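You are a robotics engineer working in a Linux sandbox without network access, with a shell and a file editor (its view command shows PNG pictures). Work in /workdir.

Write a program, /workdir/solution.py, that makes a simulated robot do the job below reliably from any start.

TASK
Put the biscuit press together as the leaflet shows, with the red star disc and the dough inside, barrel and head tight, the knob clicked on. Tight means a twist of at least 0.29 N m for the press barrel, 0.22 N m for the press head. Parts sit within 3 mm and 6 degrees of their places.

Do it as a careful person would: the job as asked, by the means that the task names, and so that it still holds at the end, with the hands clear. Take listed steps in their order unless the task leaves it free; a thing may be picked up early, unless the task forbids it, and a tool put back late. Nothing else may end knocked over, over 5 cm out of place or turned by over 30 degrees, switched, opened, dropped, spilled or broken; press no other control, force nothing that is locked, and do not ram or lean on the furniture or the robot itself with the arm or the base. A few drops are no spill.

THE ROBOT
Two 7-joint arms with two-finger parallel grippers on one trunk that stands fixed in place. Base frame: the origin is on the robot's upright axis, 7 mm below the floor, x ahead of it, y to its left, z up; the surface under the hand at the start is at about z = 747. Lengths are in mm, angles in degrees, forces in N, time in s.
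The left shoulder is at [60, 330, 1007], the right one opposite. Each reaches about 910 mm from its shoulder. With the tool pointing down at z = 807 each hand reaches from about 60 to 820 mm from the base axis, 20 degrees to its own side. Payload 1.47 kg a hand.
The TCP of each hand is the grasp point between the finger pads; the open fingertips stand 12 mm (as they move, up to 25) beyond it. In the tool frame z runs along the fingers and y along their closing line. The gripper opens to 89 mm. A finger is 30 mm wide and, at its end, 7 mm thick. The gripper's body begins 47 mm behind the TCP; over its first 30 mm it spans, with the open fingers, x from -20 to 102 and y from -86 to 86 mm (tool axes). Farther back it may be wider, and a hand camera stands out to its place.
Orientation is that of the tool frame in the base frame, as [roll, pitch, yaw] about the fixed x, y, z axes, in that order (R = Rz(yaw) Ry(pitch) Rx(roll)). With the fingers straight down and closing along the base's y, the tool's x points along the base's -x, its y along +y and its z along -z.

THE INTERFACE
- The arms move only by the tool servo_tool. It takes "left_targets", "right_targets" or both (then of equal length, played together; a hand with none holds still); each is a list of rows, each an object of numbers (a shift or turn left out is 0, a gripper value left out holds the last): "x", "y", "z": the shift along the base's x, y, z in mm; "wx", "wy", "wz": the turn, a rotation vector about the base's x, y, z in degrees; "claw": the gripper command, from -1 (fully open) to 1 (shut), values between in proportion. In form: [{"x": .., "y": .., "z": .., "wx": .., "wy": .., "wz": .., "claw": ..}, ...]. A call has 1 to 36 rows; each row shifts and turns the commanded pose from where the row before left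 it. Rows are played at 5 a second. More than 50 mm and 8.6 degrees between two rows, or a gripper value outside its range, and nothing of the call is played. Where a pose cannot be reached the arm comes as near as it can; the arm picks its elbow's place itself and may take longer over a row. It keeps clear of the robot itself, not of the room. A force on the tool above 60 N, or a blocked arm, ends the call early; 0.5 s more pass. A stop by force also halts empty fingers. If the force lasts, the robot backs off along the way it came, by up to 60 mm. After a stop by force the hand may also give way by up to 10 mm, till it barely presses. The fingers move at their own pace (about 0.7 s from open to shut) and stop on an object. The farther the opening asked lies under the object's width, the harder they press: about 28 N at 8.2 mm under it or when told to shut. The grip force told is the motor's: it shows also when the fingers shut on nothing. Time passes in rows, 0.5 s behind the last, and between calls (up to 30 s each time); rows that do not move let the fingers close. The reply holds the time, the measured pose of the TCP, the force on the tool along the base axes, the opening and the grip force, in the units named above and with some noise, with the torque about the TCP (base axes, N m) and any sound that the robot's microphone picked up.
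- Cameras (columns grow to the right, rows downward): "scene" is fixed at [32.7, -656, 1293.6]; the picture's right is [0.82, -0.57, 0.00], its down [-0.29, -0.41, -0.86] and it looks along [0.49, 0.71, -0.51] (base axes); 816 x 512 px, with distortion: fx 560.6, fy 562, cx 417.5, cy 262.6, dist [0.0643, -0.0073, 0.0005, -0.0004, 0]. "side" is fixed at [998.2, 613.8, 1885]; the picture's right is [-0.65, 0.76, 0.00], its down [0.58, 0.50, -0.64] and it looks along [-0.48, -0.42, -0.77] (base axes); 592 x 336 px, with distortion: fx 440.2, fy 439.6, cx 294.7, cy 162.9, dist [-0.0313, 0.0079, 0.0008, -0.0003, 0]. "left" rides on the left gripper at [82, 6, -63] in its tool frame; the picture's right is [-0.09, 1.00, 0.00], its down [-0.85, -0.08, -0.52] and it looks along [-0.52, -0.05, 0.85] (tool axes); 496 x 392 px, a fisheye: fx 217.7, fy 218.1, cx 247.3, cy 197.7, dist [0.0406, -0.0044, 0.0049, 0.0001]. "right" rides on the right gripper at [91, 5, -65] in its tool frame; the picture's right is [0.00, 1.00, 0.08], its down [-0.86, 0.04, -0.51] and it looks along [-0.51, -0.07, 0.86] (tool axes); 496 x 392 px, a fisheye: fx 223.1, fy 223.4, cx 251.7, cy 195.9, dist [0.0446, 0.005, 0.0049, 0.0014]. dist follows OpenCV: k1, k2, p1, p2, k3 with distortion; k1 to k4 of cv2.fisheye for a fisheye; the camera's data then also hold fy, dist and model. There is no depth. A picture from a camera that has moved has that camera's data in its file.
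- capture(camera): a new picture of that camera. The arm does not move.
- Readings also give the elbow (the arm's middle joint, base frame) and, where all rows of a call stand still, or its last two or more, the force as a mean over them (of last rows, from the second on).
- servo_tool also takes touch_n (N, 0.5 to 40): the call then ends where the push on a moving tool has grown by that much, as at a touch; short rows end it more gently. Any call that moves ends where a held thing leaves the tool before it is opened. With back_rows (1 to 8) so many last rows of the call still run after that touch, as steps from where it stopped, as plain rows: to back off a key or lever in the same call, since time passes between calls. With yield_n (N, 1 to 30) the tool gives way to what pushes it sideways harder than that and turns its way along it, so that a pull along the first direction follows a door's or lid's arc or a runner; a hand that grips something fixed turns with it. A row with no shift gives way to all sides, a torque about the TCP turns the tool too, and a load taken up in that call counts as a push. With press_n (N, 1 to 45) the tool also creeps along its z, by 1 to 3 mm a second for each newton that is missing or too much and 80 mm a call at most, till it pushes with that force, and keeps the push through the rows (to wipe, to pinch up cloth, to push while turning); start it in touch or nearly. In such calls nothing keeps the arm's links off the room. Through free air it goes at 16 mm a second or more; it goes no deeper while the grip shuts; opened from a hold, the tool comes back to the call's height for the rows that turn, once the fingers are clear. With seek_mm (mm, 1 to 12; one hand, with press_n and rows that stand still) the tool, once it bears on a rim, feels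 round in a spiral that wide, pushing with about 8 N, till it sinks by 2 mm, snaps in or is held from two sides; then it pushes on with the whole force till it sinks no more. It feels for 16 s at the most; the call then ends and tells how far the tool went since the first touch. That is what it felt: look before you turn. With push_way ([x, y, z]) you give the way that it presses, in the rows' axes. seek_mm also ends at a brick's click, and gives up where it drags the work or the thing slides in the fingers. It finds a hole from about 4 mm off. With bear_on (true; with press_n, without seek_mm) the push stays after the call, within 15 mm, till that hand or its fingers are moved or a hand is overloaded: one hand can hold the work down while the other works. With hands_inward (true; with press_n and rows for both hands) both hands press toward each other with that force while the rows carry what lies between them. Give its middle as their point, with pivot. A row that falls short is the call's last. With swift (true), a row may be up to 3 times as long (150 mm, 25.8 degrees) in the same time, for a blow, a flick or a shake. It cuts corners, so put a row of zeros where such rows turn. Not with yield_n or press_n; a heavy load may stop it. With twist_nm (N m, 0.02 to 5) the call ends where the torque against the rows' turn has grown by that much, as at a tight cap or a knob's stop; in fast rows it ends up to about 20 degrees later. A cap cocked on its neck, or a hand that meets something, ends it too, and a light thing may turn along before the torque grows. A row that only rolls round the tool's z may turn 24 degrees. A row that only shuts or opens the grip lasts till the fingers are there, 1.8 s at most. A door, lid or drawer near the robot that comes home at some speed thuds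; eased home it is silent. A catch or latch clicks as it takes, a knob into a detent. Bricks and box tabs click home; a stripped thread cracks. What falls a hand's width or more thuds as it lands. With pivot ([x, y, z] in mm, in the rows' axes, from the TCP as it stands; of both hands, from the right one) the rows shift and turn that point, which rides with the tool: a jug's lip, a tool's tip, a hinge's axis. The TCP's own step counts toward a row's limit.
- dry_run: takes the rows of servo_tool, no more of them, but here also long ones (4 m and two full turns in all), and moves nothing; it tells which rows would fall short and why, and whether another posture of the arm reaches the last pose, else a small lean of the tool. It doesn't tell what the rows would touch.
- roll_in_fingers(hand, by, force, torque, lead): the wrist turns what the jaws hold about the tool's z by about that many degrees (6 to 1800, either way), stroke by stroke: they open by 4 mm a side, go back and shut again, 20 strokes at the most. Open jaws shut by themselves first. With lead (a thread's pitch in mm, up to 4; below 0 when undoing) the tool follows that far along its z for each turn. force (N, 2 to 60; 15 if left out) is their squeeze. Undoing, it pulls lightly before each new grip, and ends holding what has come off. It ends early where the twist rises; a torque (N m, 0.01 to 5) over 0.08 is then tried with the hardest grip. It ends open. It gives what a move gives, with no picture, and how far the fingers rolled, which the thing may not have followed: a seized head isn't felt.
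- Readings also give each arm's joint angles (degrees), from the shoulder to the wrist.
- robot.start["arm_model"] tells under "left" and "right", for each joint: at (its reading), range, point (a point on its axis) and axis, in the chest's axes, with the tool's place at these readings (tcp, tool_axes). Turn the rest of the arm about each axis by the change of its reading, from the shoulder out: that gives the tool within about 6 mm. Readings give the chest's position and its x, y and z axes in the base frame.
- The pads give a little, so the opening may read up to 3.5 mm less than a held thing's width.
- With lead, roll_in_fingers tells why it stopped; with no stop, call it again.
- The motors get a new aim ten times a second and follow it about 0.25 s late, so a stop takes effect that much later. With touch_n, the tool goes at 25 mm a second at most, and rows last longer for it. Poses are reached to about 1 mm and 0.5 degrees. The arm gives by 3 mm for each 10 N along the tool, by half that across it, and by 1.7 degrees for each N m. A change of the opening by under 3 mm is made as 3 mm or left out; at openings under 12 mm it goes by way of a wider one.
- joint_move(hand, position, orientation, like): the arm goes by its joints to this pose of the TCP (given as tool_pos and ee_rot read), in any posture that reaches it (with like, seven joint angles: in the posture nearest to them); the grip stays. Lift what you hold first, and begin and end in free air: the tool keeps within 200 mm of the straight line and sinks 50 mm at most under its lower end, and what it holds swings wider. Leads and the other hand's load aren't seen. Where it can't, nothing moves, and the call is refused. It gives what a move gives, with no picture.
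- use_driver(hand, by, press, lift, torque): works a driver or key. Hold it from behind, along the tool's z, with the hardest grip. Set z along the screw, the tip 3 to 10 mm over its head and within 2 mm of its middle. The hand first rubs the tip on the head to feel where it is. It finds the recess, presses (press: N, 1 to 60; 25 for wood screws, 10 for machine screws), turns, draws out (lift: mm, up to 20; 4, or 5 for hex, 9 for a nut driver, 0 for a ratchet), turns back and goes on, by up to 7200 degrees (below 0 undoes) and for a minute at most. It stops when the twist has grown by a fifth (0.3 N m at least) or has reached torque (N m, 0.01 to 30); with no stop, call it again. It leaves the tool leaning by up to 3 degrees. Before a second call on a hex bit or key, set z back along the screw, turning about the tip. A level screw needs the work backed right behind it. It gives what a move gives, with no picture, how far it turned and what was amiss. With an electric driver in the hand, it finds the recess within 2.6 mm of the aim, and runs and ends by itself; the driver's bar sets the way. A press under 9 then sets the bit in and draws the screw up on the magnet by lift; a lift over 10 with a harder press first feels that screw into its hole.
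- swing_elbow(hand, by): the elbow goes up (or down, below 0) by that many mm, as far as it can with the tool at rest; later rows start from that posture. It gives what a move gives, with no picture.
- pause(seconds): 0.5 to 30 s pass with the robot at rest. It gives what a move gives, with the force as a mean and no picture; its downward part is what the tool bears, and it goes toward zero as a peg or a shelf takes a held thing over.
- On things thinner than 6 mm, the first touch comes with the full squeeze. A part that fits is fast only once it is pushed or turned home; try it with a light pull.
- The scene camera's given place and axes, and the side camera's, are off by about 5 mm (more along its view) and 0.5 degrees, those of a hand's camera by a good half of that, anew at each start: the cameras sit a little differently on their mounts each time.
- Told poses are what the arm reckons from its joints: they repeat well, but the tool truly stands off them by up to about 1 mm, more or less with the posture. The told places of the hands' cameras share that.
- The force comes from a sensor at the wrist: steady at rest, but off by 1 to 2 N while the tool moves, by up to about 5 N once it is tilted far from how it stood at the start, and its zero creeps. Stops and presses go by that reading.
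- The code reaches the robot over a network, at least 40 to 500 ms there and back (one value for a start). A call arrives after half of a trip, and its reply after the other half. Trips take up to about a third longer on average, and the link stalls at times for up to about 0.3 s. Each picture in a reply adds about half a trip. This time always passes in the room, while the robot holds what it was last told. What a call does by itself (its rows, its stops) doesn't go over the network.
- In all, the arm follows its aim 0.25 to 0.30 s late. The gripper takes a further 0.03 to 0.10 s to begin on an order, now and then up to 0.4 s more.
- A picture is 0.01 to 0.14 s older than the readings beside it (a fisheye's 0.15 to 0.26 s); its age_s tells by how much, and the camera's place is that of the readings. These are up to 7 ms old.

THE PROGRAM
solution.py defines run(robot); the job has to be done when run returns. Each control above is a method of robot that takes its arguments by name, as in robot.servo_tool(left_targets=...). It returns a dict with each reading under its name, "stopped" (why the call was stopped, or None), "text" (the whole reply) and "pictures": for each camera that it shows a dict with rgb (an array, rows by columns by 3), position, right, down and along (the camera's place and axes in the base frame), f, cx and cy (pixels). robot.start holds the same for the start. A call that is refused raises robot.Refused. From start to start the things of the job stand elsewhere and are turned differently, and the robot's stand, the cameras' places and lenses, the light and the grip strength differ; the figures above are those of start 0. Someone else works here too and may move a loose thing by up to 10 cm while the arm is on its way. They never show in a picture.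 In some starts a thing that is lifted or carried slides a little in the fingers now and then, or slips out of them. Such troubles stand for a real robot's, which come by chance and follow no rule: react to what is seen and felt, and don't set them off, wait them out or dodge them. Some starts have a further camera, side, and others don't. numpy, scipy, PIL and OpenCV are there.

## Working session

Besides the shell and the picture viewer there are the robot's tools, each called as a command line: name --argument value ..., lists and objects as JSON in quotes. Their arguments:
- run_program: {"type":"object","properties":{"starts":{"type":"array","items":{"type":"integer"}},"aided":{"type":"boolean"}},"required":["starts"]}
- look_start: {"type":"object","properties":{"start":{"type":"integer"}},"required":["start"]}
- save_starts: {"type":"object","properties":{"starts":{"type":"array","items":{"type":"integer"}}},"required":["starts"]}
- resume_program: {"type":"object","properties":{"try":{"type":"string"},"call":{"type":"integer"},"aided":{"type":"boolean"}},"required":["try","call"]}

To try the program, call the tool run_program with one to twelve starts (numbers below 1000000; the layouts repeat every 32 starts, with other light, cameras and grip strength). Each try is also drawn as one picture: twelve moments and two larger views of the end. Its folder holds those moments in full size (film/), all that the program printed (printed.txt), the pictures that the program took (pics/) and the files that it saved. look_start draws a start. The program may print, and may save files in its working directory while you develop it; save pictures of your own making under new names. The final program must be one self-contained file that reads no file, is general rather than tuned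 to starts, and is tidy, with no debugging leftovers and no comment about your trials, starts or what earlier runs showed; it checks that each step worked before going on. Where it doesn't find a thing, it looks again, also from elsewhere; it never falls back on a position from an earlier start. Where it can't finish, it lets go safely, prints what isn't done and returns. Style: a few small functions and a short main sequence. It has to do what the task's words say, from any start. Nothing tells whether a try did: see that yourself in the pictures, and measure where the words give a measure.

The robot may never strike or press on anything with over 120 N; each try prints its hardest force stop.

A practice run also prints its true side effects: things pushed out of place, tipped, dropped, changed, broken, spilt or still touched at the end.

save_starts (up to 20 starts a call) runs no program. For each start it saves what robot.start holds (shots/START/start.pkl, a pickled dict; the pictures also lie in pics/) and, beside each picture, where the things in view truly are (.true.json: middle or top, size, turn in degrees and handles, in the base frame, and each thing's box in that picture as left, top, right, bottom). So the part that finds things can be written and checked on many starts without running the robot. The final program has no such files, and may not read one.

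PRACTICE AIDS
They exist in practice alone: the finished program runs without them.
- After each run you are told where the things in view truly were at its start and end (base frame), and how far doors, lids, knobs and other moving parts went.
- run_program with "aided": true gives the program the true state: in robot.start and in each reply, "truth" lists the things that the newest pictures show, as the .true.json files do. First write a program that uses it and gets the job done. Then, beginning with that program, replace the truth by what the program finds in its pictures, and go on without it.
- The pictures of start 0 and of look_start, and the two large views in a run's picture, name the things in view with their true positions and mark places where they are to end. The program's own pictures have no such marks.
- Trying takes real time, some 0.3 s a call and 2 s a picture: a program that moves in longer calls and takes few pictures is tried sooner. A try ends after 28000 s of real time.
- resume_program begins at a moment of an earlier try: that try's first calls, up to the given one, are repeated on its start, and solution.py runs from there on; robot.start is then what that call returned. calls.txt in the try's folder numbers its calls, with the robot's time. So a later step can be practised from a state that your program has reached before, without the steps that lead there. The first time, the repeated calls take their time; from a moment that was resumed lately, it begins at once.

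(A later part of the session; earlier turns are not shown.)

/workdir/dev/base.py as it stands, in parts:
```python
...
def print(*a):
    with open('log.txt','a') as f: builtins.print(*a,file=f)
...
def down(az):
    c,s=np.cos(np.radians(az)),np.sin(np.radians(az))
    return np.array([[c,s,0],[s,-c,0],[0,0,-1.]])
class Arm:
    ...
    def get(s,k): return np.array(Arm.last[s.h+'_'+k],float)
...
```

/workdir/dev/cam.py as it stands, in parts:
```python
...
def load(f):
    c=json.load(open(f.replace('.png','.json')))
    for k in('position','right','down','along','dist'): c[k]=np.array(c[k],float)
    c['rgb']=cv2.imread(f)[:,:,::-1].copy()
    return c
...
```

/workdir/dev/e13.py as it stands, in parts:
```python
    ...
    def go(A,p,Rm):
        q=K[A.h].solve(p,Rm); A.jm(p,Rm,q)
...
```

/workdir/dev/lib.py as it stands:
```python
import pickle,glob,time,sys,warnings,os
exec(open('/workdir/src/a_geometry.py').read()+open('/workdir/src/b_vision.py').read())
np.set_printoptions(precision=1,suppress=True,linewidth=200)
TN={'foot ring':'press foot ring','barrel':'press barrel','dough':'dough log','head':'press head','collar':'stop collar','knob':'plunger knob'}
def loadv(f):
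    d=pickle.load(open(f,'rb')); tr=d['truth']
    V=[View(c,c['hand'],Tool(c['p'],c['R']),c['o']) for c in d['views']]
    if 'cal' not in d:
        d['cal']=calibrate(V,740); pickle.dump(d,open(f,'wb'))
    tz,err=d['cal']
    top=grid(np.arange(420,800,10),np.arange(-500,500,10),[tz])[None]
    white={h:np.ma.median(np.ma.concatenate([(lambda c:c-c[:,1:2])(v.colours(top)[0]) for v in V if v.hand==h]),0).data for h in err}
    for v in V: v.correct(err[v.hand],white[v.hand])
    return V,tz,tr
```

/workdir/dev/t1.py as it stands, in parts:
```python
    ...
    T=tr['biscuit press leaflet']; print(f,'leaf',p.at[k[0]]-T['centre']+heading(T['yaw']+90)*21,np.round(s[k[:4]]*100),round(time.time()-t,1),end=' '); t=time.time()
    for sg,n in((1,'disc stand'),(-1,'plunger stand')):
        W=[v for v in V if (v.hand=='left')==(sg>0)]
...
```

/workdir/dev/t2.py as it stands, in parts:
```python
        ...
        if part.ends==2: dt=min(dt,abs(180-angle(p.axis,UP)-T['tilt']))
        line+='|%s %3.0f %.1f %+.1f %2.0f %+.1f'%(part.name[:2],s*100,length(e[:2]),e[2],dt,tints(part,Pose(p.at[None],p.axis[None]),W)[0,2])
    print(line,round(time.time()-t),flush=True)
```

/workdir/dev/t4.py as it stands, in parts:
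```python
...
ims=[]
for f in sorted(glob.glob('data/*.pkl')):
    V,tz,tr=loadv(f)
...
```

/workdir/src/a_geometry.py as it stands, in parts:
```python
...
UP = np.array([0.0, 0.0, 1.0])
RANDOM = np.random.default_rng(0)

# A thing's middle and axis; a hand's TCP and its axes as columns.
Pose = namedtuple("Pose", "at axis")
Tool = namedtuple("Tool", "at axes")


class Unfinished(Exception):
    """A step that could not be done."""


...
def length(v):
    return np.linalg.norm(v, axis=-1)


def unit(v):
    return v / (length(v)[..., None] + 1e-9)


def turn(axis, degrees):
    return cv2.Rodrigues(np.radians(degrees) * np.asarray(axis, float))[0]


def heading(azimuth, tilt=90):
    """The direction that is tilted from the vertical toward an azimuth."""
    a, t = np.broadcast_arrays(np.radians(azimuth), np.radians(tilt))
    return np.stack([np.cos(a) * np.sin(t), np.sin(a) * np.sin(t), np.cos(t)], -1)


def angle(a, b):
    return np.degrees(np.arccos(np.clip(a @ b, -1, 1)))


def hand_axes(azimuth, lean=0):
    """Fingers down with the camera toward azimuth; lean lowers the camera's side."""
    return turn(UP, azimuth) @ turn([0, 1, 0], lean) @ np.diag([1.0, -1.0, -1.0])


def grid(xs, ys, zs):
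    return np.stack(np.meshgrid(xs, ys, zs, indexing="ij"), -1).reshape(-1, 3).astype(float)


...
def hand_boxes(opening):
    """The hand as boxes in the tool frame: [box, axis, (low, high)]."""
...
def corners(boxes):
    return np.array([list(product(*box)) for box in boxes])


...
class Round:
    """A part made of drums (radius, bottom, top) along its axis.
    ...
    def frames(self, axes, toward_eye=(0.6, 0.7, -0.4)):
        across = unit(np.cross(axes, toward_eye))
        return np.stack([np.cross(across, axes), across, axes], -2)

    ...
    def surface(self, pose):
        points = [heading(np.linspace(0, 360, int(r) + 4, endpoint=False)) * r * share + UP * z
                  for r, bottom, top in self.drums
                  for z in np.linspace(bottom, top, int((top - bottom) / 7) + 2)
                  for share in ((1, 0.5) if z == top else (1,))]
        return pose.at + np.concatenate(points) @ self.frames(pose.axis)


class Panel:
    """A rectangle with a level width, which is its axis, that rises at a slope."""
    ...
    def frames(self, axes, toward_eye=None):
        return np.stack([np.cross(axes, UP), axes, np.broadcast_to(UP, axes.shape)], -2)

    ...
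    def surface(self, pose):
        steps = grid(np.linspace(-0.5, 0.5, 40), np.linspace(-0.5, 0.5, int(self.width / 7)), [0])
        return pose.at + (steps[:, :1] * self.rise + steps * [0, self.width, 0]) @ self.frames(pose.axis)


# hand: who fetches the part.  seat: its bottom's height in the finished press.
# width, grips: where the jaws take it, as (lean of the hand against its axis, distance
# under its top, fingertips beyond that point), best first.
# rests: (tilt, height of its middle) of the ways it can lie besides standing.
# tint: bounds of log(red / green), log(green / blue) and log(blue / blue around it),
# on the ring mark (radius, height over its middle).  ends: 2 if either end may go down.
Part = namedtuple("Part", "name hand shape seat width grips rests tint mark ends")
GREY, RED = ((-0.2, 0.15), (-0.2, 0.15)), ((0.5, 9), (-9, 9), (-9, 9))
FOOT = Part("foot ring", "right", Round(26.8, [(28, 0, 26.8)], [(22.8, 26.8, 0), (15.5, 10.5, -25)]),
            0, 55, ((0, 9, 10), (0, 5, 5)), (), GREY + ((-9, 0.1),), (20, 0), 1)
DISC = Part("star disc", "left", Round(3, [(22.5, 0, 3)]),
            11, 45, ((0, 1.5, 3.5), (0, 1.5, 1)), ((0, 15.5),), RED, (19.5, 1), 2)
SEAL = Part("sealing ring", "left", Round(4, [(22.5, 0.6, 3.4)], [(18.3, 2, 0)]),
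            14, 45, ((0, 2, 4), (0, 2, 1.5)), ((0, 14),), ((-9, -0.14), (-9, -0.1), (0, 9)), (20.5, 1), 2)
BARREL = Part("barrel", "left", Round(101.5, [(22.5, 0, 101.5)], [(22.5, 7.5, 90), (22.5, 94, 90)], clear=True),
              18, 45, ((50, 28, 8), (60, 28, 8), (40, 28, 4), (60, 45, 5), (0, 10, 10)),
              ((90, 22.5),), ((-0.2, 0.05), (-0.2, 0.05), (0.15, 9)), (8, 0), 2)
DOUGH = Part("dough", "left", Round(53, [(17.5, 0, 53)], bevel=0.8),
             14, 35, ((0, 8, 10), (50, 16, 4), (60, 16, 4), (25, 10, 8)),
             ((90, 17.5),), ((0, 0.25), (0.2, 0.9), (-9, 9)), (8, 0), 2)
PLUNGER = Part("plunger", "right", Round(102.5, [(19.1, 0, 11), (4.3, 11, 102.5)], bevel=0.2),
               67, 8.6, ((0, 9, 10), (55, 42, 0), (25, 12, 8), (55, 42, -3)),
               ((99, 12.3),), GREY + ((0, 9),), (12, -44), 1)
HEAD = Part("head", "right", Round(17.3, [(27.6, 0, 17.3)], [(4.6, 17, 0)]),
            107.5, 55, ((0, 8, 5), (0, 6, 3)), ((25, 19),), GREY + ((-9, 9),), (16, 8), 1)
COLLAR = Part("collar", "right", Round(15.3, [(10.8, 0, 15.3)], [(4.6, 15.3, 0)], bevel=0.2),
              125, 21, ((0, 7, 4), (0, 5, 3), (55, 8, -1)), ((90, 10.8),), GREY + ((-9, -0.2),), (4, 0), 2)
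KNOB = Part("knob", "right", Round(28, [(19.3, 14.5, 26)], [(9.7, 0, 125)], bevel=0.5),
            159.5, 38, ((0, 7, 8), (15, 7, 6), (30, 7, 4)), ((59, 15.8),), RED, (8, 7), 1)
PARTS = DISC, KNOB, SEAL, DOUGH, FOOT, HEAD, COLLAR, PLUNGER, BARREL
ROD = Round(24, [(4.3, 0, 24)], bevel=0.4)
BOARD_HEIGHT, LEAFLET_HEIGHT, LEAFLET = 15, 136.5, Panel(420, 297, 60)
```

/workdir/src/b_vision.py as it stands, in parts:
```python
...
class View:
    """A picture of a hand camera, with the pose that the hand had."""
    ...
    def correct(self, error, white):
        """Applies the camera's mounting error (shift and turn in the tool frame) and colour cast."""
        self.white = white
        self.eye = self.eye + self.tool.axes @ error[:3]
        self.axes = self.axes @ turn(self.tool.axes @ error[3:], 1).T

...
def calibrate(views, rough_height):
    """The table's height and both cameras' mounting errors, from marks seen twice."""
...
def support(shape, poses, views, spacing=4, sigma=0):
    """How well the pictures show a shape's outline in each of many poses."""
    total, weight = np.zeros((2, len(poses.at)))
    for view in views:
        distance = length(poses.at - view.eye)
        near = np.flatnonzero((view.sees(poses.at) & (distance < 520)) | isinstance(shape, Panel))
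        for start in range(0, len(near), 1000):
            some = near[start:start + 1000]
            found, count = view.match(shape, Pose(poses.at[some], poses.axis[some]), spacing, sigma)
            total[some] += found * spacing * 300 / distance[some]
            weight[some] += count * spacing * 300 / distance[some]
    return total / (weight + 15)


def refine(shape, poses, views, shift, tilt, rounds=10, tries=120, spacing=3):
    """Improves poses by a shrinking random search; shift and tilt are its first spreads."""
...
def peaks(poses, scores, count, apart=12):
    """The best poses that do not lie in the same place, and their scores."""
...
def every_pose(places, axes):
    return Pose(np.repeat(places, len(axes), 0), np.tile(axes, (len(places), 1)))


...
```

View /workdir/v/s.png

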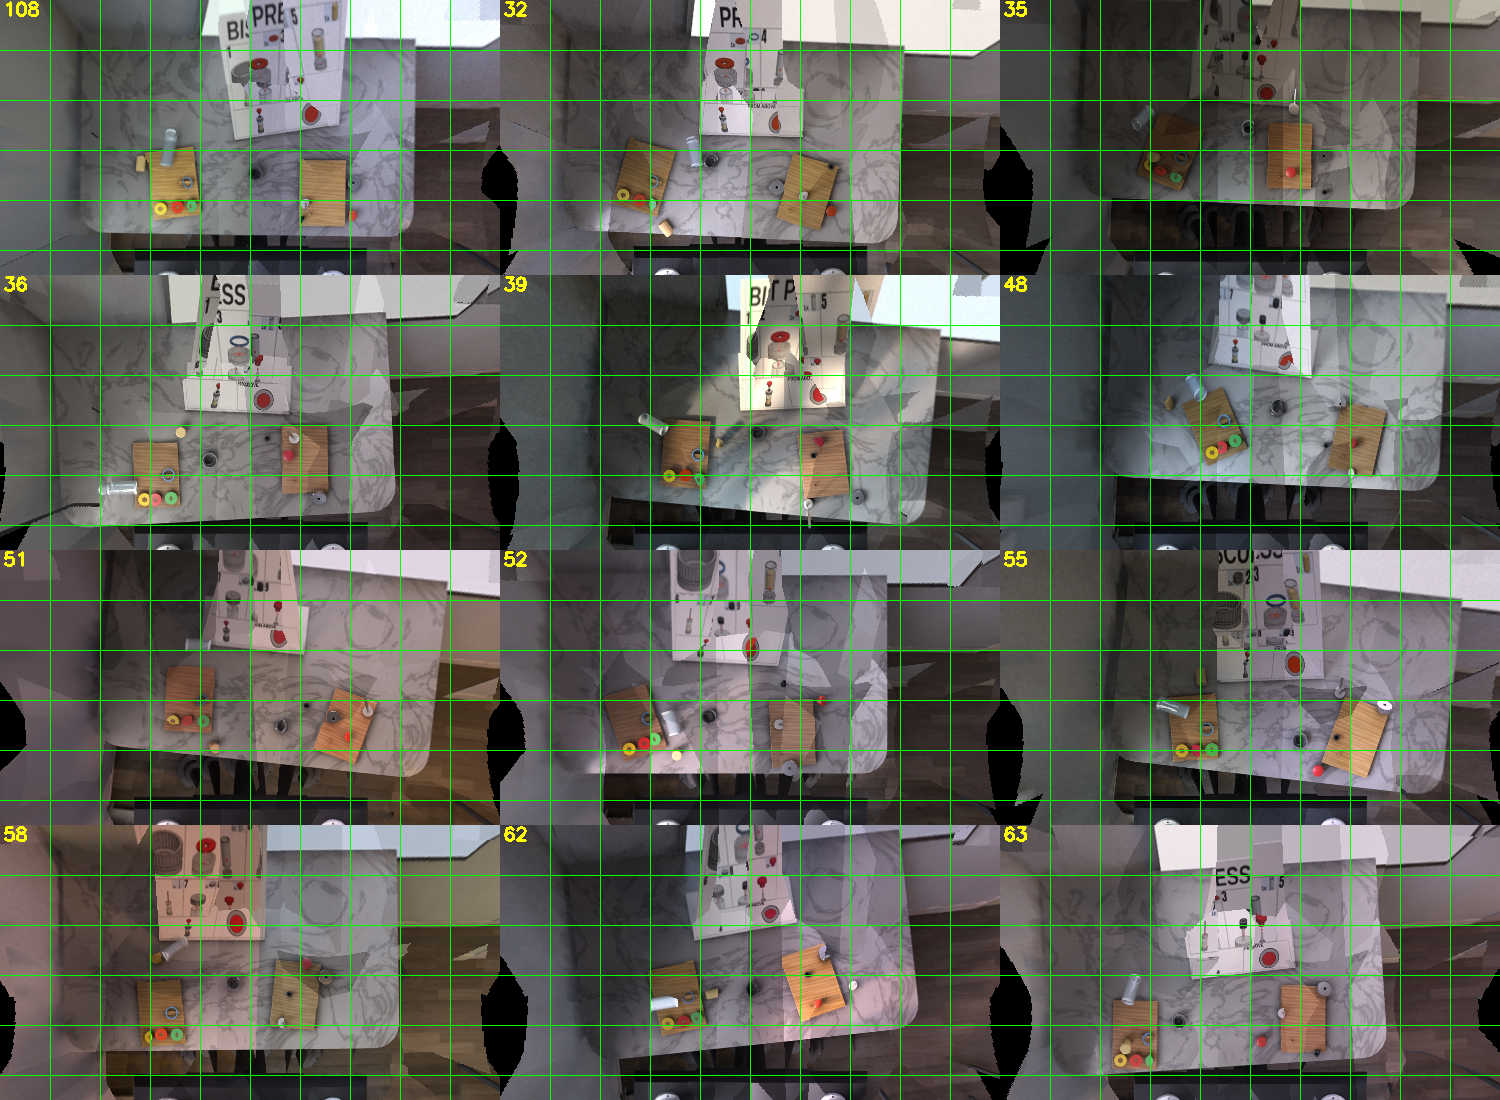

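```bash
cd /workdir && python3 - <<'E'
s=open('src/a_geometry.py').read()
s=s.replace('''class Unfinished(Exception):
    """A step that could not be done."""
''','''class Setback(Exception):
    """Something went wrong that a new attempt may mend."""


class Unfinished(Exception):
    """A step that could not be done."""
''')
s=s.replace('''Tool = namedtuple("Tool", "at axes")
''','''Tool = namedtuple("Tool", "at axes")
# A way to set a hand, with its openings on the way there and on the thing.
Option = namedtuple("Option", "cost tool openings")
''')
s=s.replace('''def grid(xs, ys, zs):''','''def shifted(tool, x=0, y=0, z=0):
    """The hand's pose moved along its own axes."""
    return Tool(tool.at + tool.axes @ [x, y, z], tool.axes)


def in_hand(tool, pose):
    return Pose((pose.at - tool.at) @ tool.axes, pose.axis @ tool.axes)


def in_room(tool, held):
    return Pose(tool.at + tool.axes @ held.at, tool.axes @ held.axis)


def upright(held, at, azimuth):
    """The hand's pose that stands what it holds upright, with its middle at a point."""
    axes = hand_axes(azimuth, np.degrees(np.arctan2(-held.axis[0], -held.axis[2])))
    return Tool(at - axes @ held.at, axes)


def grid(xs, ys, zs):''')
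i=s.index('# hand: who fetches')
s=s[:i]+'''# hand: who fetches the part.  seat: its bottom's height in the finished press.
# entry: how far it has to sink past the top of what takes it before it is let go.
# width, grips: where the jaws take it, as (lean of the hand against its axis, distance
# under its top, fingertips beyond that point), best first.  ends: 2 if either may go down.
# rests: (tilt, height of its middle) of the ways it can lie besides standing.
# tint: bounds of log(red / green), log(green / blue) and log(blue / blue around it),
# on the ring mark (radius, height over its middle).
Part = namedtuple("Part", "name hand shape seat entry width grips ends rests tint mark")
ANY = (-9, 9)
GREY, RED = ((-0.2, 0.15), (-0.2, 0.15)), ((0.5, 9), ANY, ANY)
FOOT = Part("foot ring", None, Round(26.8, [(28, 0, 26.8)], [(22.8, 26.8, 0), (15.5, 10.5, -25)]),
            seat=0, entry=0, width=55, grips=((0, 9, 10), (0, 5, 5)), ends=1,
            rests=(), tint=GREY + ((-9, 0.1),), mark=(20, 0))
DISC = Part("star disc", "left", Round(3, [(22.5, 0, 3)]),
            seat=11, entry=-6, width=45, grips=((0, 1.5, 3.5), (0, 1.5, 1)), ends=2,
            rests=((0, 15.5),), tint=RED, mark=(19.5, 1))
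SEAL = Part("sealing ring", "left", Round(4, [(22.5, 0.6, 3.4)], [(18.3, 2, 0)]),
            seat=14, entry=-6, width=45, grips=((0, 2, 4), (0, 2, 1.5)), ends=2,
            rests=((0, 14),), tint=((-9, -0.14), (-9, -0.1), (0, 9)), mark=(20.5, 1))
BARREL = Part("barrel", "left", Round(101.5, [(22.5, 0, 101.5)], [(22.5, 7.5, 90), (22.5, 94, 90)], clear=True),
              seat=18, entry=-3, width=45, grips=((50, 28, 8), (60, 28, 8), (40, 28, 4), (60, 45, 5), (0, 10, 10)),
              ends=2, rests=((90, 22.5),), tint=((-0.2, 0.05), (-0.2, 0.05), (0.15, 9)), mark=(8, 0))
DOUGH = Part("dough", "left", Round(53, [(17.5, 0, 53)], bevel=0.8),
             seat=14, entry=12, width=35, grips=((0, 8, 10), (50, 16, 4), (60, 16, 4), (25, 10, 8)), ends=2,
             rests=((90, 17.5),), tint=((0, 0.25), (0.2, 0.9), ANY), mark=(8, 0))
PLUNGER = Part("plunger", "right", Round(102.5, [(19.1, 0, 11), (4.3, 11, 102.5)], bevel=0.2),
               seat=67, entry=12, width=8.6, grips=((0, 9, 10), (60, 52, 1), (25, 12, 8), (60, 52, -2)), ends=1,
               rests=((99, 12.3),), tint=GREY + ((0, 9),), mark=(12, -44))
HEAD = Part("head", "right", Round(17.3, [(27.6, 0, 17.3)], [(4.6, 17, 0)]),
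            seat=107.5, entry=40, width=55, grips=((0, 8, 5), (0, 6, 3)), ends=1,
            rests=((25, 19),), tint=GREY + (ANY,), mark=(16, 8))
COLLAR = Part("collar", "right", Round(15.3, [(10.8, 0, 15.3)], [(4.6, 15.3, 0)], bevel=0.2),
              seat=125, entry=20, width=21, grips=((0, 7, 4), (0, 5, 3), (55, 8, -1)), ends=2,
              rests=((90, 10.8),), tint=GREY + ((-9, -0.2),), mark=(4, 0))
KNOB = Part("knob", "right", Round(28, [(19.3, 14.5, 26)], [(9.7, 0, 125)], bevel=0.5),
            seat=159.5, entry=6, width=38, grips=((0, 7, 8), (15, 7, 6), (30, 7, 4)), ends=1,
            rests=((59, 15.8),), tint=RED, mark=(8, 7))
ROD = PLUNGER._replace(name="rod", shape=Round(24, [(4.3, 0, 24)], bevel=0.4), seat=145.5, tint=(ANY,) * 3)

# The most telling parts are looked for first.
PARTS = DISC, KNOB, SEAL, DOUGH, FOOT, HEAD, COLLAR, PLUNGER, BARREL
ROUGH_TABLE, BOARD_HEIGHT, LEAFLET_HEIGHT = 747, 15, 136.5
BOARDS = [Panel(183 * scale, 260 * scale, 0) for scale in (0.965, 1, 1.035)]
LEAFLET = Panel(420, 297, 60)


'''
open('src/a_geometry.py','w').write(s)
s=open('src/b_vision.py').read()
s=s.replace('return total / (weight + 15)','return total / (weight + 50)')
s=s.rstrip('\n')+'''


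def find_panel(panels, places, azimuths, views):
    """Which of some panels the pictures show, and its pose."""
    poses, found = every_pose(places, heading(azimuths)), []
    poses, _ = peaks(poses, support(panels[len(panels) // 2], poses, views, 10, 3), 10)
    for panel in panels:
        fits, scores = refine(panel, poses, views, [5, 5, 0], [2, 2, 0], 6, 40)
        found += [(score, panel, Pose(at, axis)) for score, at, axis in zip(scores, *fits)]
    return max(found, key=lambda entry: entry[0])[1:]


def colour_cast(points, views):
    """The mean tint of a grey surface."""
    colours = np.ma.concatenate([view.colours(points[None])[0] for view in views])
    return np.ma.median(colours - colours[:, 1:2], 0).data


'''
open('src/b_vision.py','w').write(s)
E
cat > src/c_scene.py <<'E'
# ------------------------------------------------------------------- scene

class Scene:
    """What the cameras have shown: the table, the fixtures, the loose parts and the press."""

    def __init__(self, views):
        own = {hand: [view for view in views if view.hand == hand] for hand in SIDES}
        self.table, self.errors = calibrate(views, ROUGH_TABLE)
        self.whites = {hand: colour_cast(self.area(420, 800, -500, 500), own[hand]) for hand in SIDES}
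        self.adjust(views)
        self.leaflet = find_panel([LEAFLET], self.area(600, 980, -350, 400, LEAFLET_HEIGHT),
                                  np.arange(65, 116, 2.5), views)[1]
        boards = [find_panel(BOARDS, self.area(320, 750, 60, 560, BOARD_HEIGHT) * [1, side, 1],
                             np.arange(30, 151, 4), own[hand]) for hand, side in SIDES.items()]
        self.boards = [pose for _, pose in boards]
        self.loose, self.built, self.press, self.raised = {}, [], None, 0
        for part in PARTS:
            self.search(part, own.get(part.hand, views))
        self.resize(max(np.arange(0.94, 1.06, 0.01), key=lambda scale: self.agreement(scale, views)))
        self.fixtures = [panel.surface(pose) for panel, pose in boards + [(LEAFLET, self.leaflet)]]
        self.fixtures += self.rack()

    def area(self, near, far, right, left, height=0, step=10):
        return grid(np.arange(near, far, step), np.arange(right, left, step), [self.table + height])

    def adjust(self, views):
        for view in views:
            view.correct(self.errors[view.hand], self.whites[view.hand])
        return views

    def resize(self, scale):
        self.scale = scale
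        for part in PARTS + (ROD,):
            part.shape.resize(scale)

    def agreement(self, scale, views):
        self.resize(scale)
        return sum(refine(part.shape, pose, views, 0.7, 1, 4, 60)[1][0] for part, pose in self.loose.items())

    def rack(self):
        """The other two discs, and the bars under the discs and the sealing ring."""
        row, disc, seal = self.boards[0].axis, self.loose[DISC].at, self.loose[SEAL].at
        bar = np.outer(np.arange(-30, 31, 3), row) - UP * 4
        return [DISC.shape.surface(Pose(disc + row * gap, UP)) for gap in (-58, 58)] + [disc + bar, seal + bar]

    def search(self, part, views):
        """Looks for a part all over the table, and tells how well it was seen."""
        places = self.area(230, 880, self.boards[1].at[1] - 300, self.boards[0].at[1] + 300, step=6)
        local = (places - self.leaflet.at) @ LEAFLET.frames(self.leaflet.axis).T
        places = places[(local[:, 0] < -75) | (abs(local[:, 1]) > LEAFLET.width / 2)]
        for other, pose in self.loose.items():
            places = places[(length((places - pose.at)[:, :2]) > 25) | (other is part)]
        score, self.loose[part] = search(part, places, views)
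        return score

    def seat(self, part):
        """A part's pose in the press."""
        height = part.seat * self.scale + part.shape.height / 2
        return Pose(self.press + UP * (height + self.raised * (part in (PLUNGER, ROD, KNOB))), UP)

    def obstacles(self, *ignored):
        things = list(self.loose.items()) + [(part, self.seat(part)) for part in self.built]
        return self.fixtures + [part.shape.surface(pose) for part, pose in things if part not in ignored]

    def gaps(self, tool, openings, obstacles):
        """The hand's distances from the table, from the unseen room at the side and from each obstacle."""
        boxes = np.concatenate([hand_boxes(opening) for opening in openings])
        hull = tool.at + corners(boxes) @ tool.axes.T
        gaps = [hull[..., 2].min() - self.table, self.boards[0].at[1] + 280 - hull[..., 1].max()]
        for points in obstacles:
            local = (points - tool.at) @ tool.axes
            local = local[(abs(local - [28, 0, -130]) < [115, 125, 190]).all(1), None]
            gaps.append(np.maximum(boxes[..., 0] - local, local - boxes[..., 1]).max(2).min(initial=30))
        return np.array(gaps)

    def choose(self, arm, options, *ignored, margin=-1):
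        """The roomiest of some options that the arm can reach, if any."""
        obstacles, ranked = self.obstacles(*ignored), []
        for option in options:
            gaps = self.gaps(option.tool, option.openings, obstacles) - margin
            if gaps.min() > 0:
                ranked.append(option._replace(cost=option.cost + 10 * np.exp(-gaps / 2.5).sum()))
        ranked.sort(key=lambda option: option.cost)
        return next((option for option in ranked if arm.posture(option.tool) is not None), None)


E
cat > src/d_arm.py <<'E'
# --------------------------------------------------------------------- arm

class Arm:
    """One arm with its gripper and camera. Both arms share the latest readings."""

    def __init__(self, robot, hand, readings):
        self.robot, self.hand, self.side, self.readings = robot, hand, SIDES[hand], readings
        self.model = {key: np.array(value, float) for key, value in robot.start["arm_model"][hand].items()}
        self.chest = np.array(robot.start["chest position"], float)
        self.shoulder = self.chest + self.model["point"][0]
        self.part = self.held = self.taken_at = None

    def read(self, name):
        return np.array(self.readings[f"{self.hand}_{name}"], float)

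    @property
    def tool(self):
        return Tool(self.read("tool_pos"), Rotation.from_euler("xyz", self.read("ee_rot"), True).as_matrix())

    def forward(self, joints):
        """The hand's pose at these joint angles, and the joints' points and axes."""
        turned, moved, points, axes = np.eye(3), self.chest, [], []
        for point, axis, change in zip(self.model["point"], unit(self.model["axis"]), joints - self.model["at"]):
            points.append(moved + turned @ point)
            axes.append(turned @ axis)
            turned = turned @ turn(axis, change)
            moved = points[-1] - turned @ point
        tool = Tool(moved + turned @ self.model["tcp"], turned @ self.model["tool_axes"].T)
        return tool, np.array(points), np.array(axes)

    def posture(self, goal):
        """Joint angles for a pose, with the elbow up and well inside their ranges, or None."""
        wrist = shifted(goal, z=-247).at - self.shoulder
        facing = np.degrees(np.arctan2(wrist[1], wrist[0]))
        camera = np.degrees(np.arctan2(goal.axes[1, 0] + goal.axes[0, 1], goal.axes[0, 0] - goal.axes[1, 1]))
        sense = self.model["axis"][0, 2]
        joints = np.array([sense * facing, 10, 0, 80, 0, 70, sense * ((facing - camera + 180) % 360 - 180)])
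        for step in range(40):
            tool, points, axes = self.forward(joints)
            error = np.r_[(goal.at - tool.at) / 300, cv2.Rodrigues(goal.axes @ tool.axes.T)[0][:, 0]]
            if step >= 25 and abs(error).max() < 1e-3:
                return joints
            slopes = np.r_[np.cross(axes, tool.at - points).T / 300, axes.T]
            inverse = slopes.T @ np.linalg.inv(slopes @ slopes.T + 1e-3 * np.eye(6))
            elbow_up = (np.eye(7) - inverse @ slopes)[:, 2] * -joints[2] / 2
            change = np.degrees(inverse @ error) + elbow_up * (step < 25)
            joints = np.clip(joints + change * 25 / max(abs(change).max(), 25), *(self.model["range"] + [12, -12]).T)
        return None

    def call(self, control, **arguments):
        """Runs a control and tells whether it was stopped."""
        reply = control(**arguments)
        self.readings.clear()
        self.readings.update(reply)
        if self.part and "left the tool" in (reply["stopped"] or ""):
            self.part = None
            raise Setback("it slipped from the fingers")
        return bool(reply["stopped"])

    def play(self, rows, **options):
        return self.call(self.robot.servo_tool, **{f"{self.hand}_targets": rows}, **options)

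    def move(self, at, step=35, **options):
        """Goes straight to a point, in rows of about that step."""
        way = at - self.tool.at
        count = min(int(length(way) / step) + 1, 35)
        stopped = self.play([dict(zip("xyz", map(float, way / count)))] * count + [STILL], **options)
        if stopped and not options:
            raise Setback("the hand met something on its way")
        return stopped

    def feel(self, at, force=2.5):
        """Goes slowly to a point, and tells whether it touched something before."""
        return self.move(at, 3, touch_n=force)

    def jaws(self, opening):
        self.play([{"claw": float(1 - 2 * np.clip(opening, 0, 89) / 89)}, STILL, STILL])

    def grip(self, width, soft=False):
        """Shuts the jaws, and tells whether they hold something of that width."""
        for opening in width - np.array([3.5, 6.5]) if soft else [0]:
            self.jaws(opening)
            if self.read("gripper_force") > 1.5:
                return -8 < self.read("opening") - width < 4
        return False

    def release(self, back=50):
        self.part = None
        self.jaws(self.read("opening") + 13)
        self.move(shifted(self.tool, z=-back).at, 25)

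    def swing(self, goal):
        joints = self.posture(goal)
        turns = Rotation.from_matrix(goal.axes).as_euler("xyz", True)
        like = {} if joints is None else {"like": joints.tolist()}
        try:
            self.call(self.robot.joint_move, hand=self.hand, position=goal.at.tolist(), orientation=turns.tolist(), **like)
        except self.robot.Refused as refusal:
            raise Setback(f"the arm cannot go there ({refusal})") from None

    def overhead(self, at):
        """A point in free air over this one, drawn in to where the arm reaches easily."""
        out = (at - self.shoulder) * [1, 1, 0]
        x, y, _ = self.shoulder + unit(out) * np.clip(length(out), 320, 590)
        return np.array([min(x, 580), y, max(at[2], ROUGH_TABLE + 285)])

    def travel(self, goal):
        """Goes to a pose: directly if it is a short shift, else by way of free air."""
        start = self.tool
        if length((goal.at - start.at)[:2]) > 130 or abs(goal.axes - start.axes).max() > 0.3:
            self.move(self.overhead(start.at), 48)
            self.swing(Tool(self.overhead(goal.at), goal.axes))
        self.face(goal.axes)
        start = self.tool
        if start.at[2] < goal.at[2] - 20:
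            self.move(np.r_[start.at[:2], goal.at[2]], 48)
        elif start.at[2] > goal.at[2] + 20:
            self.move(np.r_[goal.at[:2], min(start.at[2], goal.at[2] + 90)], 48)
        self.move(goal.at)

    def face(self, axes):
        way = Rotation.from_matrix(axes @ self.tool.axes.T).as_rotvec(True)
        count = int(length(way) / 6) + 1
        if length(way) > 0.4:
            self.play([dict(zip(("wx", "wy", "wz"), map(float, way / count)))] * count + [STILL])

    def park(self):
        self.travel(Tool(np.array([380, self.side * 380, ROUGH_TABLE + 330]), hand_axes(0)))

    def look(self):
        self.call(self.robot.pause, seconds=0.5)
        picture = self.robot.capture(camera=self.hand)["pictures"][self.hand]
        return View(picture, self.hand, self.tool, self.read("opening"))

    def survey(self):
        """Pictures of this arm's half of the table from all round."""
        views = []
        for x, y, height, azimuth, lean in SURVEY:
            axes = turn([0, 1, 0], lean) @ hand_axes(self.side * azimuth)
            self.swing(Tool(np.array([x, self.side * y, ROUGH_TABLE + height], float), axes))
            views.append(self.look())
        return views


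E
python3 - <<'E'
s=open('/workdir/src/a_geometry.py').read()
s=s.replace('''RANDOM = np.random.default_rng(0)
''','''SIDES = {"left": 1, "right": -1}
STILL = {"z": 0}
RANDOM = np.random.default_rng(0)
''')
open('/workdir/src/a_geometry.py','w').write(s)
E
cat > dev/t5.py <<'E'
from lib import *
exec(open('/workdir/src/c_scene.py').read())
for f in sorted(glob.glob('data/*.pkl'))[int(sys.argv[1])::2]:
    d=pickle.load(open(f,'rb')); tr=d['truth']; t=time.time()
    for p in PARTS: p.shape.resize(1)
    V=[View(c,c['hand'],Tool(c['p'],c['R']),c['o']) for c in d['views']]
    S=Scene(V); line='%-4s sc %.2f %.3f'%(f[5:-4],S.scale,(tr['press barrel']['size'][2]+tr['plunger']['size'][2]+tr['press foot ring']['size'][0]+tr['press head']['size'][0])/(101.5+102.5+56+55.2))
    for b,n in zip(S.boards,('disc stand','plunger stand')): line+=' b%.0f/%.0f'%(length((b.at-tr[n]['centre'])[:2]),min(angle(b.axis,heading(tr[n]['yaw'])),angle(-b.axis,heading(tr[n]['yaw']))))
    for part in PARTS:
        T=tr[TN.get(part.name,part.name)]; p=S.loose[part]; e=p.at-T['centre']; dt=abs(angle(p.axis,UP)-T['tilt'])
        if part.ends==2: dt=min(dt,abs(180-angle(p.axis,UP)-T['tilt']))
        line+='|%s %3.0f %.1f %+.1f %2.0f'%(part.name[:2],100*support(part.shape,Pose(p.at[None],p.axis[None]),V,2)[0],length(e[:2]),e[2],dt)
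    print(line,round(time.time()-t),flush=True)
    pickle.dump(dict(table=S.table,scale=S.scale,boards=[tuple(b) for b in S.boards],leaflet=tuple(S.leaflet),loose={k.name:tuple(v) for k,v in S.loose.items()}),open(f.replace('data/','v/scene'),'wb'))
E
export OMP_NUM_THREADS=1; (python3 dev/t5.py 0 > v/o0.txt 2>&1 & python3 dev/t5.py 1 > v/o1.txt 2>&1; wait); cat v/o0.txt v/o1.txt
```

```text
108  sc 0.98 0.984 b2/0 b3/1|st 103 0.4 +0.7  5|kn  80 1.0 -2.7 13|se  98 0.5 +1.6  2|do  93 0.7 +0.5  0|fo  76 1.5 -0.7  1|he  68 1.4 -1.1 10|co  61 0.9 -1.0  2|pl  88 1.5 +0.2  1|ba  74 0.8 -0.1  1 31
35   sc 0.96 0.958 b3/0 b2/0|st 106 0.4 +0.6  7|kn  87 1.2 -1.2  8|se  98 0.4 -0.4  7|do  96 0.5 -2.6  2|fo  76 0.5 -1.4  2|he  67 1.7 -1.3  9|co  86 0.9 +0.3  6|pl  56 3.4 -0.2  2|ba  55 2.5 +0.1  0 29
39   sc 0.97 0.964 b6/0 b1/0|st 103 0.1 +0.3  7|kn  76 0.6 -2.5  1|se 102 1.0 -0.6  4|do  97 0.8 -0.9  3|fo  67 0.1 -1.1  1|he  73 0.0 -1.1  8|co  88 1.0 +0.0  3|pl  84 0.8 +1.8  1|ba  98 0.2 -0.2  1 29
51   sc 0.97 0.964 b5/0 b1/0|st 109 0.4 -1.0 12|kn  92 0.4 -2.4  1|se  97 0.7 +1.7  6|do  88 0.3 -0.5  2|fo  86 0.3 -1.0  1|he  85 0.7 -1.9  6|co 102 0.3 -0.1  2|pl 106 0.1 +2.5  0|ba  58 2.0 -1.0  3 35
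55   sc 1.03 1.034 b5/1 b1/0|st 110 0.6 +0.4  1|kn  88 0.9 -1.2  4|se 101 1.1 +0.7  2|do  76 0.5 +1.0  4|fo  82 0.9 +0.1  3|he  85 0.3 +0.3  1|co  93 0.3 -0.9  1|pl 105 0.6 -0.6  0|ba  82 1.1 +1.9  1 31
62   sc 0.99 0.996 b1/0 b1/0|st 102 1.0 -1.8  6|kn  84 0.6 -1.0  3|se  94 0.7 +0.1  4|do  89 1.0 +0.1  4|fo  78 0.3 -0.5  0|he  87 0.3 +0.2  2|co 105 0.5 +0.3  2|pl 113 0.7 +1.2  0|ba  84 1.3 -0.9  0 31
32   sc 0.99 0.996 b4/0 b3/0|st 104 1.1 +1.0  4|kn  88 3.1 -3.4 21|se 104 0.8 +0.9  1|do  87 2.5 +0.7  2|fo  77 0.9 -0.2  1|he 110 1.4 +1.1  1|co  89 1.9 +0.3  2|pl 105 1.4 +1.2  0|ba  79 1.1 -1.1  0 29
36   sc 1.00 1.003 b1/1 b1/0|st 106 0.1 +0.2  2|kn  84 0.3 -2.6  4|se 111 0.0 +1.1  2|do 110 0.5 -1.1  2|fo  92 1.0 -0.8  1|he  83 0.7 +0.2  0|co 103 0.7 -2.1  2|pl 112 0.3 -0.7  0|ba  74 0.3 +0.3  1 30
48   sc 1.00 1.003 b3/0 b1/0|st 109 0.2 -0.2  1|kn  82 2.0 -1.1  5|se 109 0.7 +0.6  1|do  82 1.0 -1.2  2|fo  73 0.1 -2.1  0|he  81 1.2 -0.8  1|co  87 1.1 -1.4  2|pl 100 0.9 +0.7  0|ba  91 0.9 -0.7  0 31
52   sc 0.98 0.984 b1/1 b2/0|st 114 0.5 -0.9  3|kn  81 0.6 -1.0  1|se 102 0.7 -0.1  1|do  94 0.7 -0.9  2|fo  77 0.5 -3.1  2|he  99 0.4 -0.8  1|co  88 0.9 -1.4  1|pl 108 1.2 +0.1  0|ba  82 0.6 -1.8  0 33
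58   sc 0.99 0.996 b1/0 b1/0|st 107 0.7 +0.3  3|kn  85 0.3 -1.9  3|se 102 0.7 -0.3  4|do  68 1.1 -1.8  2|fo  73 0.7 -1.4  0|he  86 1.6 -0.8  1|co  93 1.2 -0.7  1|pl 105 0.8 +0.8  0|ba  64 0.8 -0.6  1 32
63   sc 0.98 0.984 b4/0 b3/0|st  86 0.7 -0.2  5|kn  74 2.2 -4.2 16|se  97 1.0 +0.9  0|do  71 1.4 -2.2  2|fo  97 0.8 -1.1  1|he 117 0.5 -0.3  1|co  84 0.2 -1.1  2|pl 109 0.3 -0.2  0|ba  80 1.5 -1.0  0 29
```

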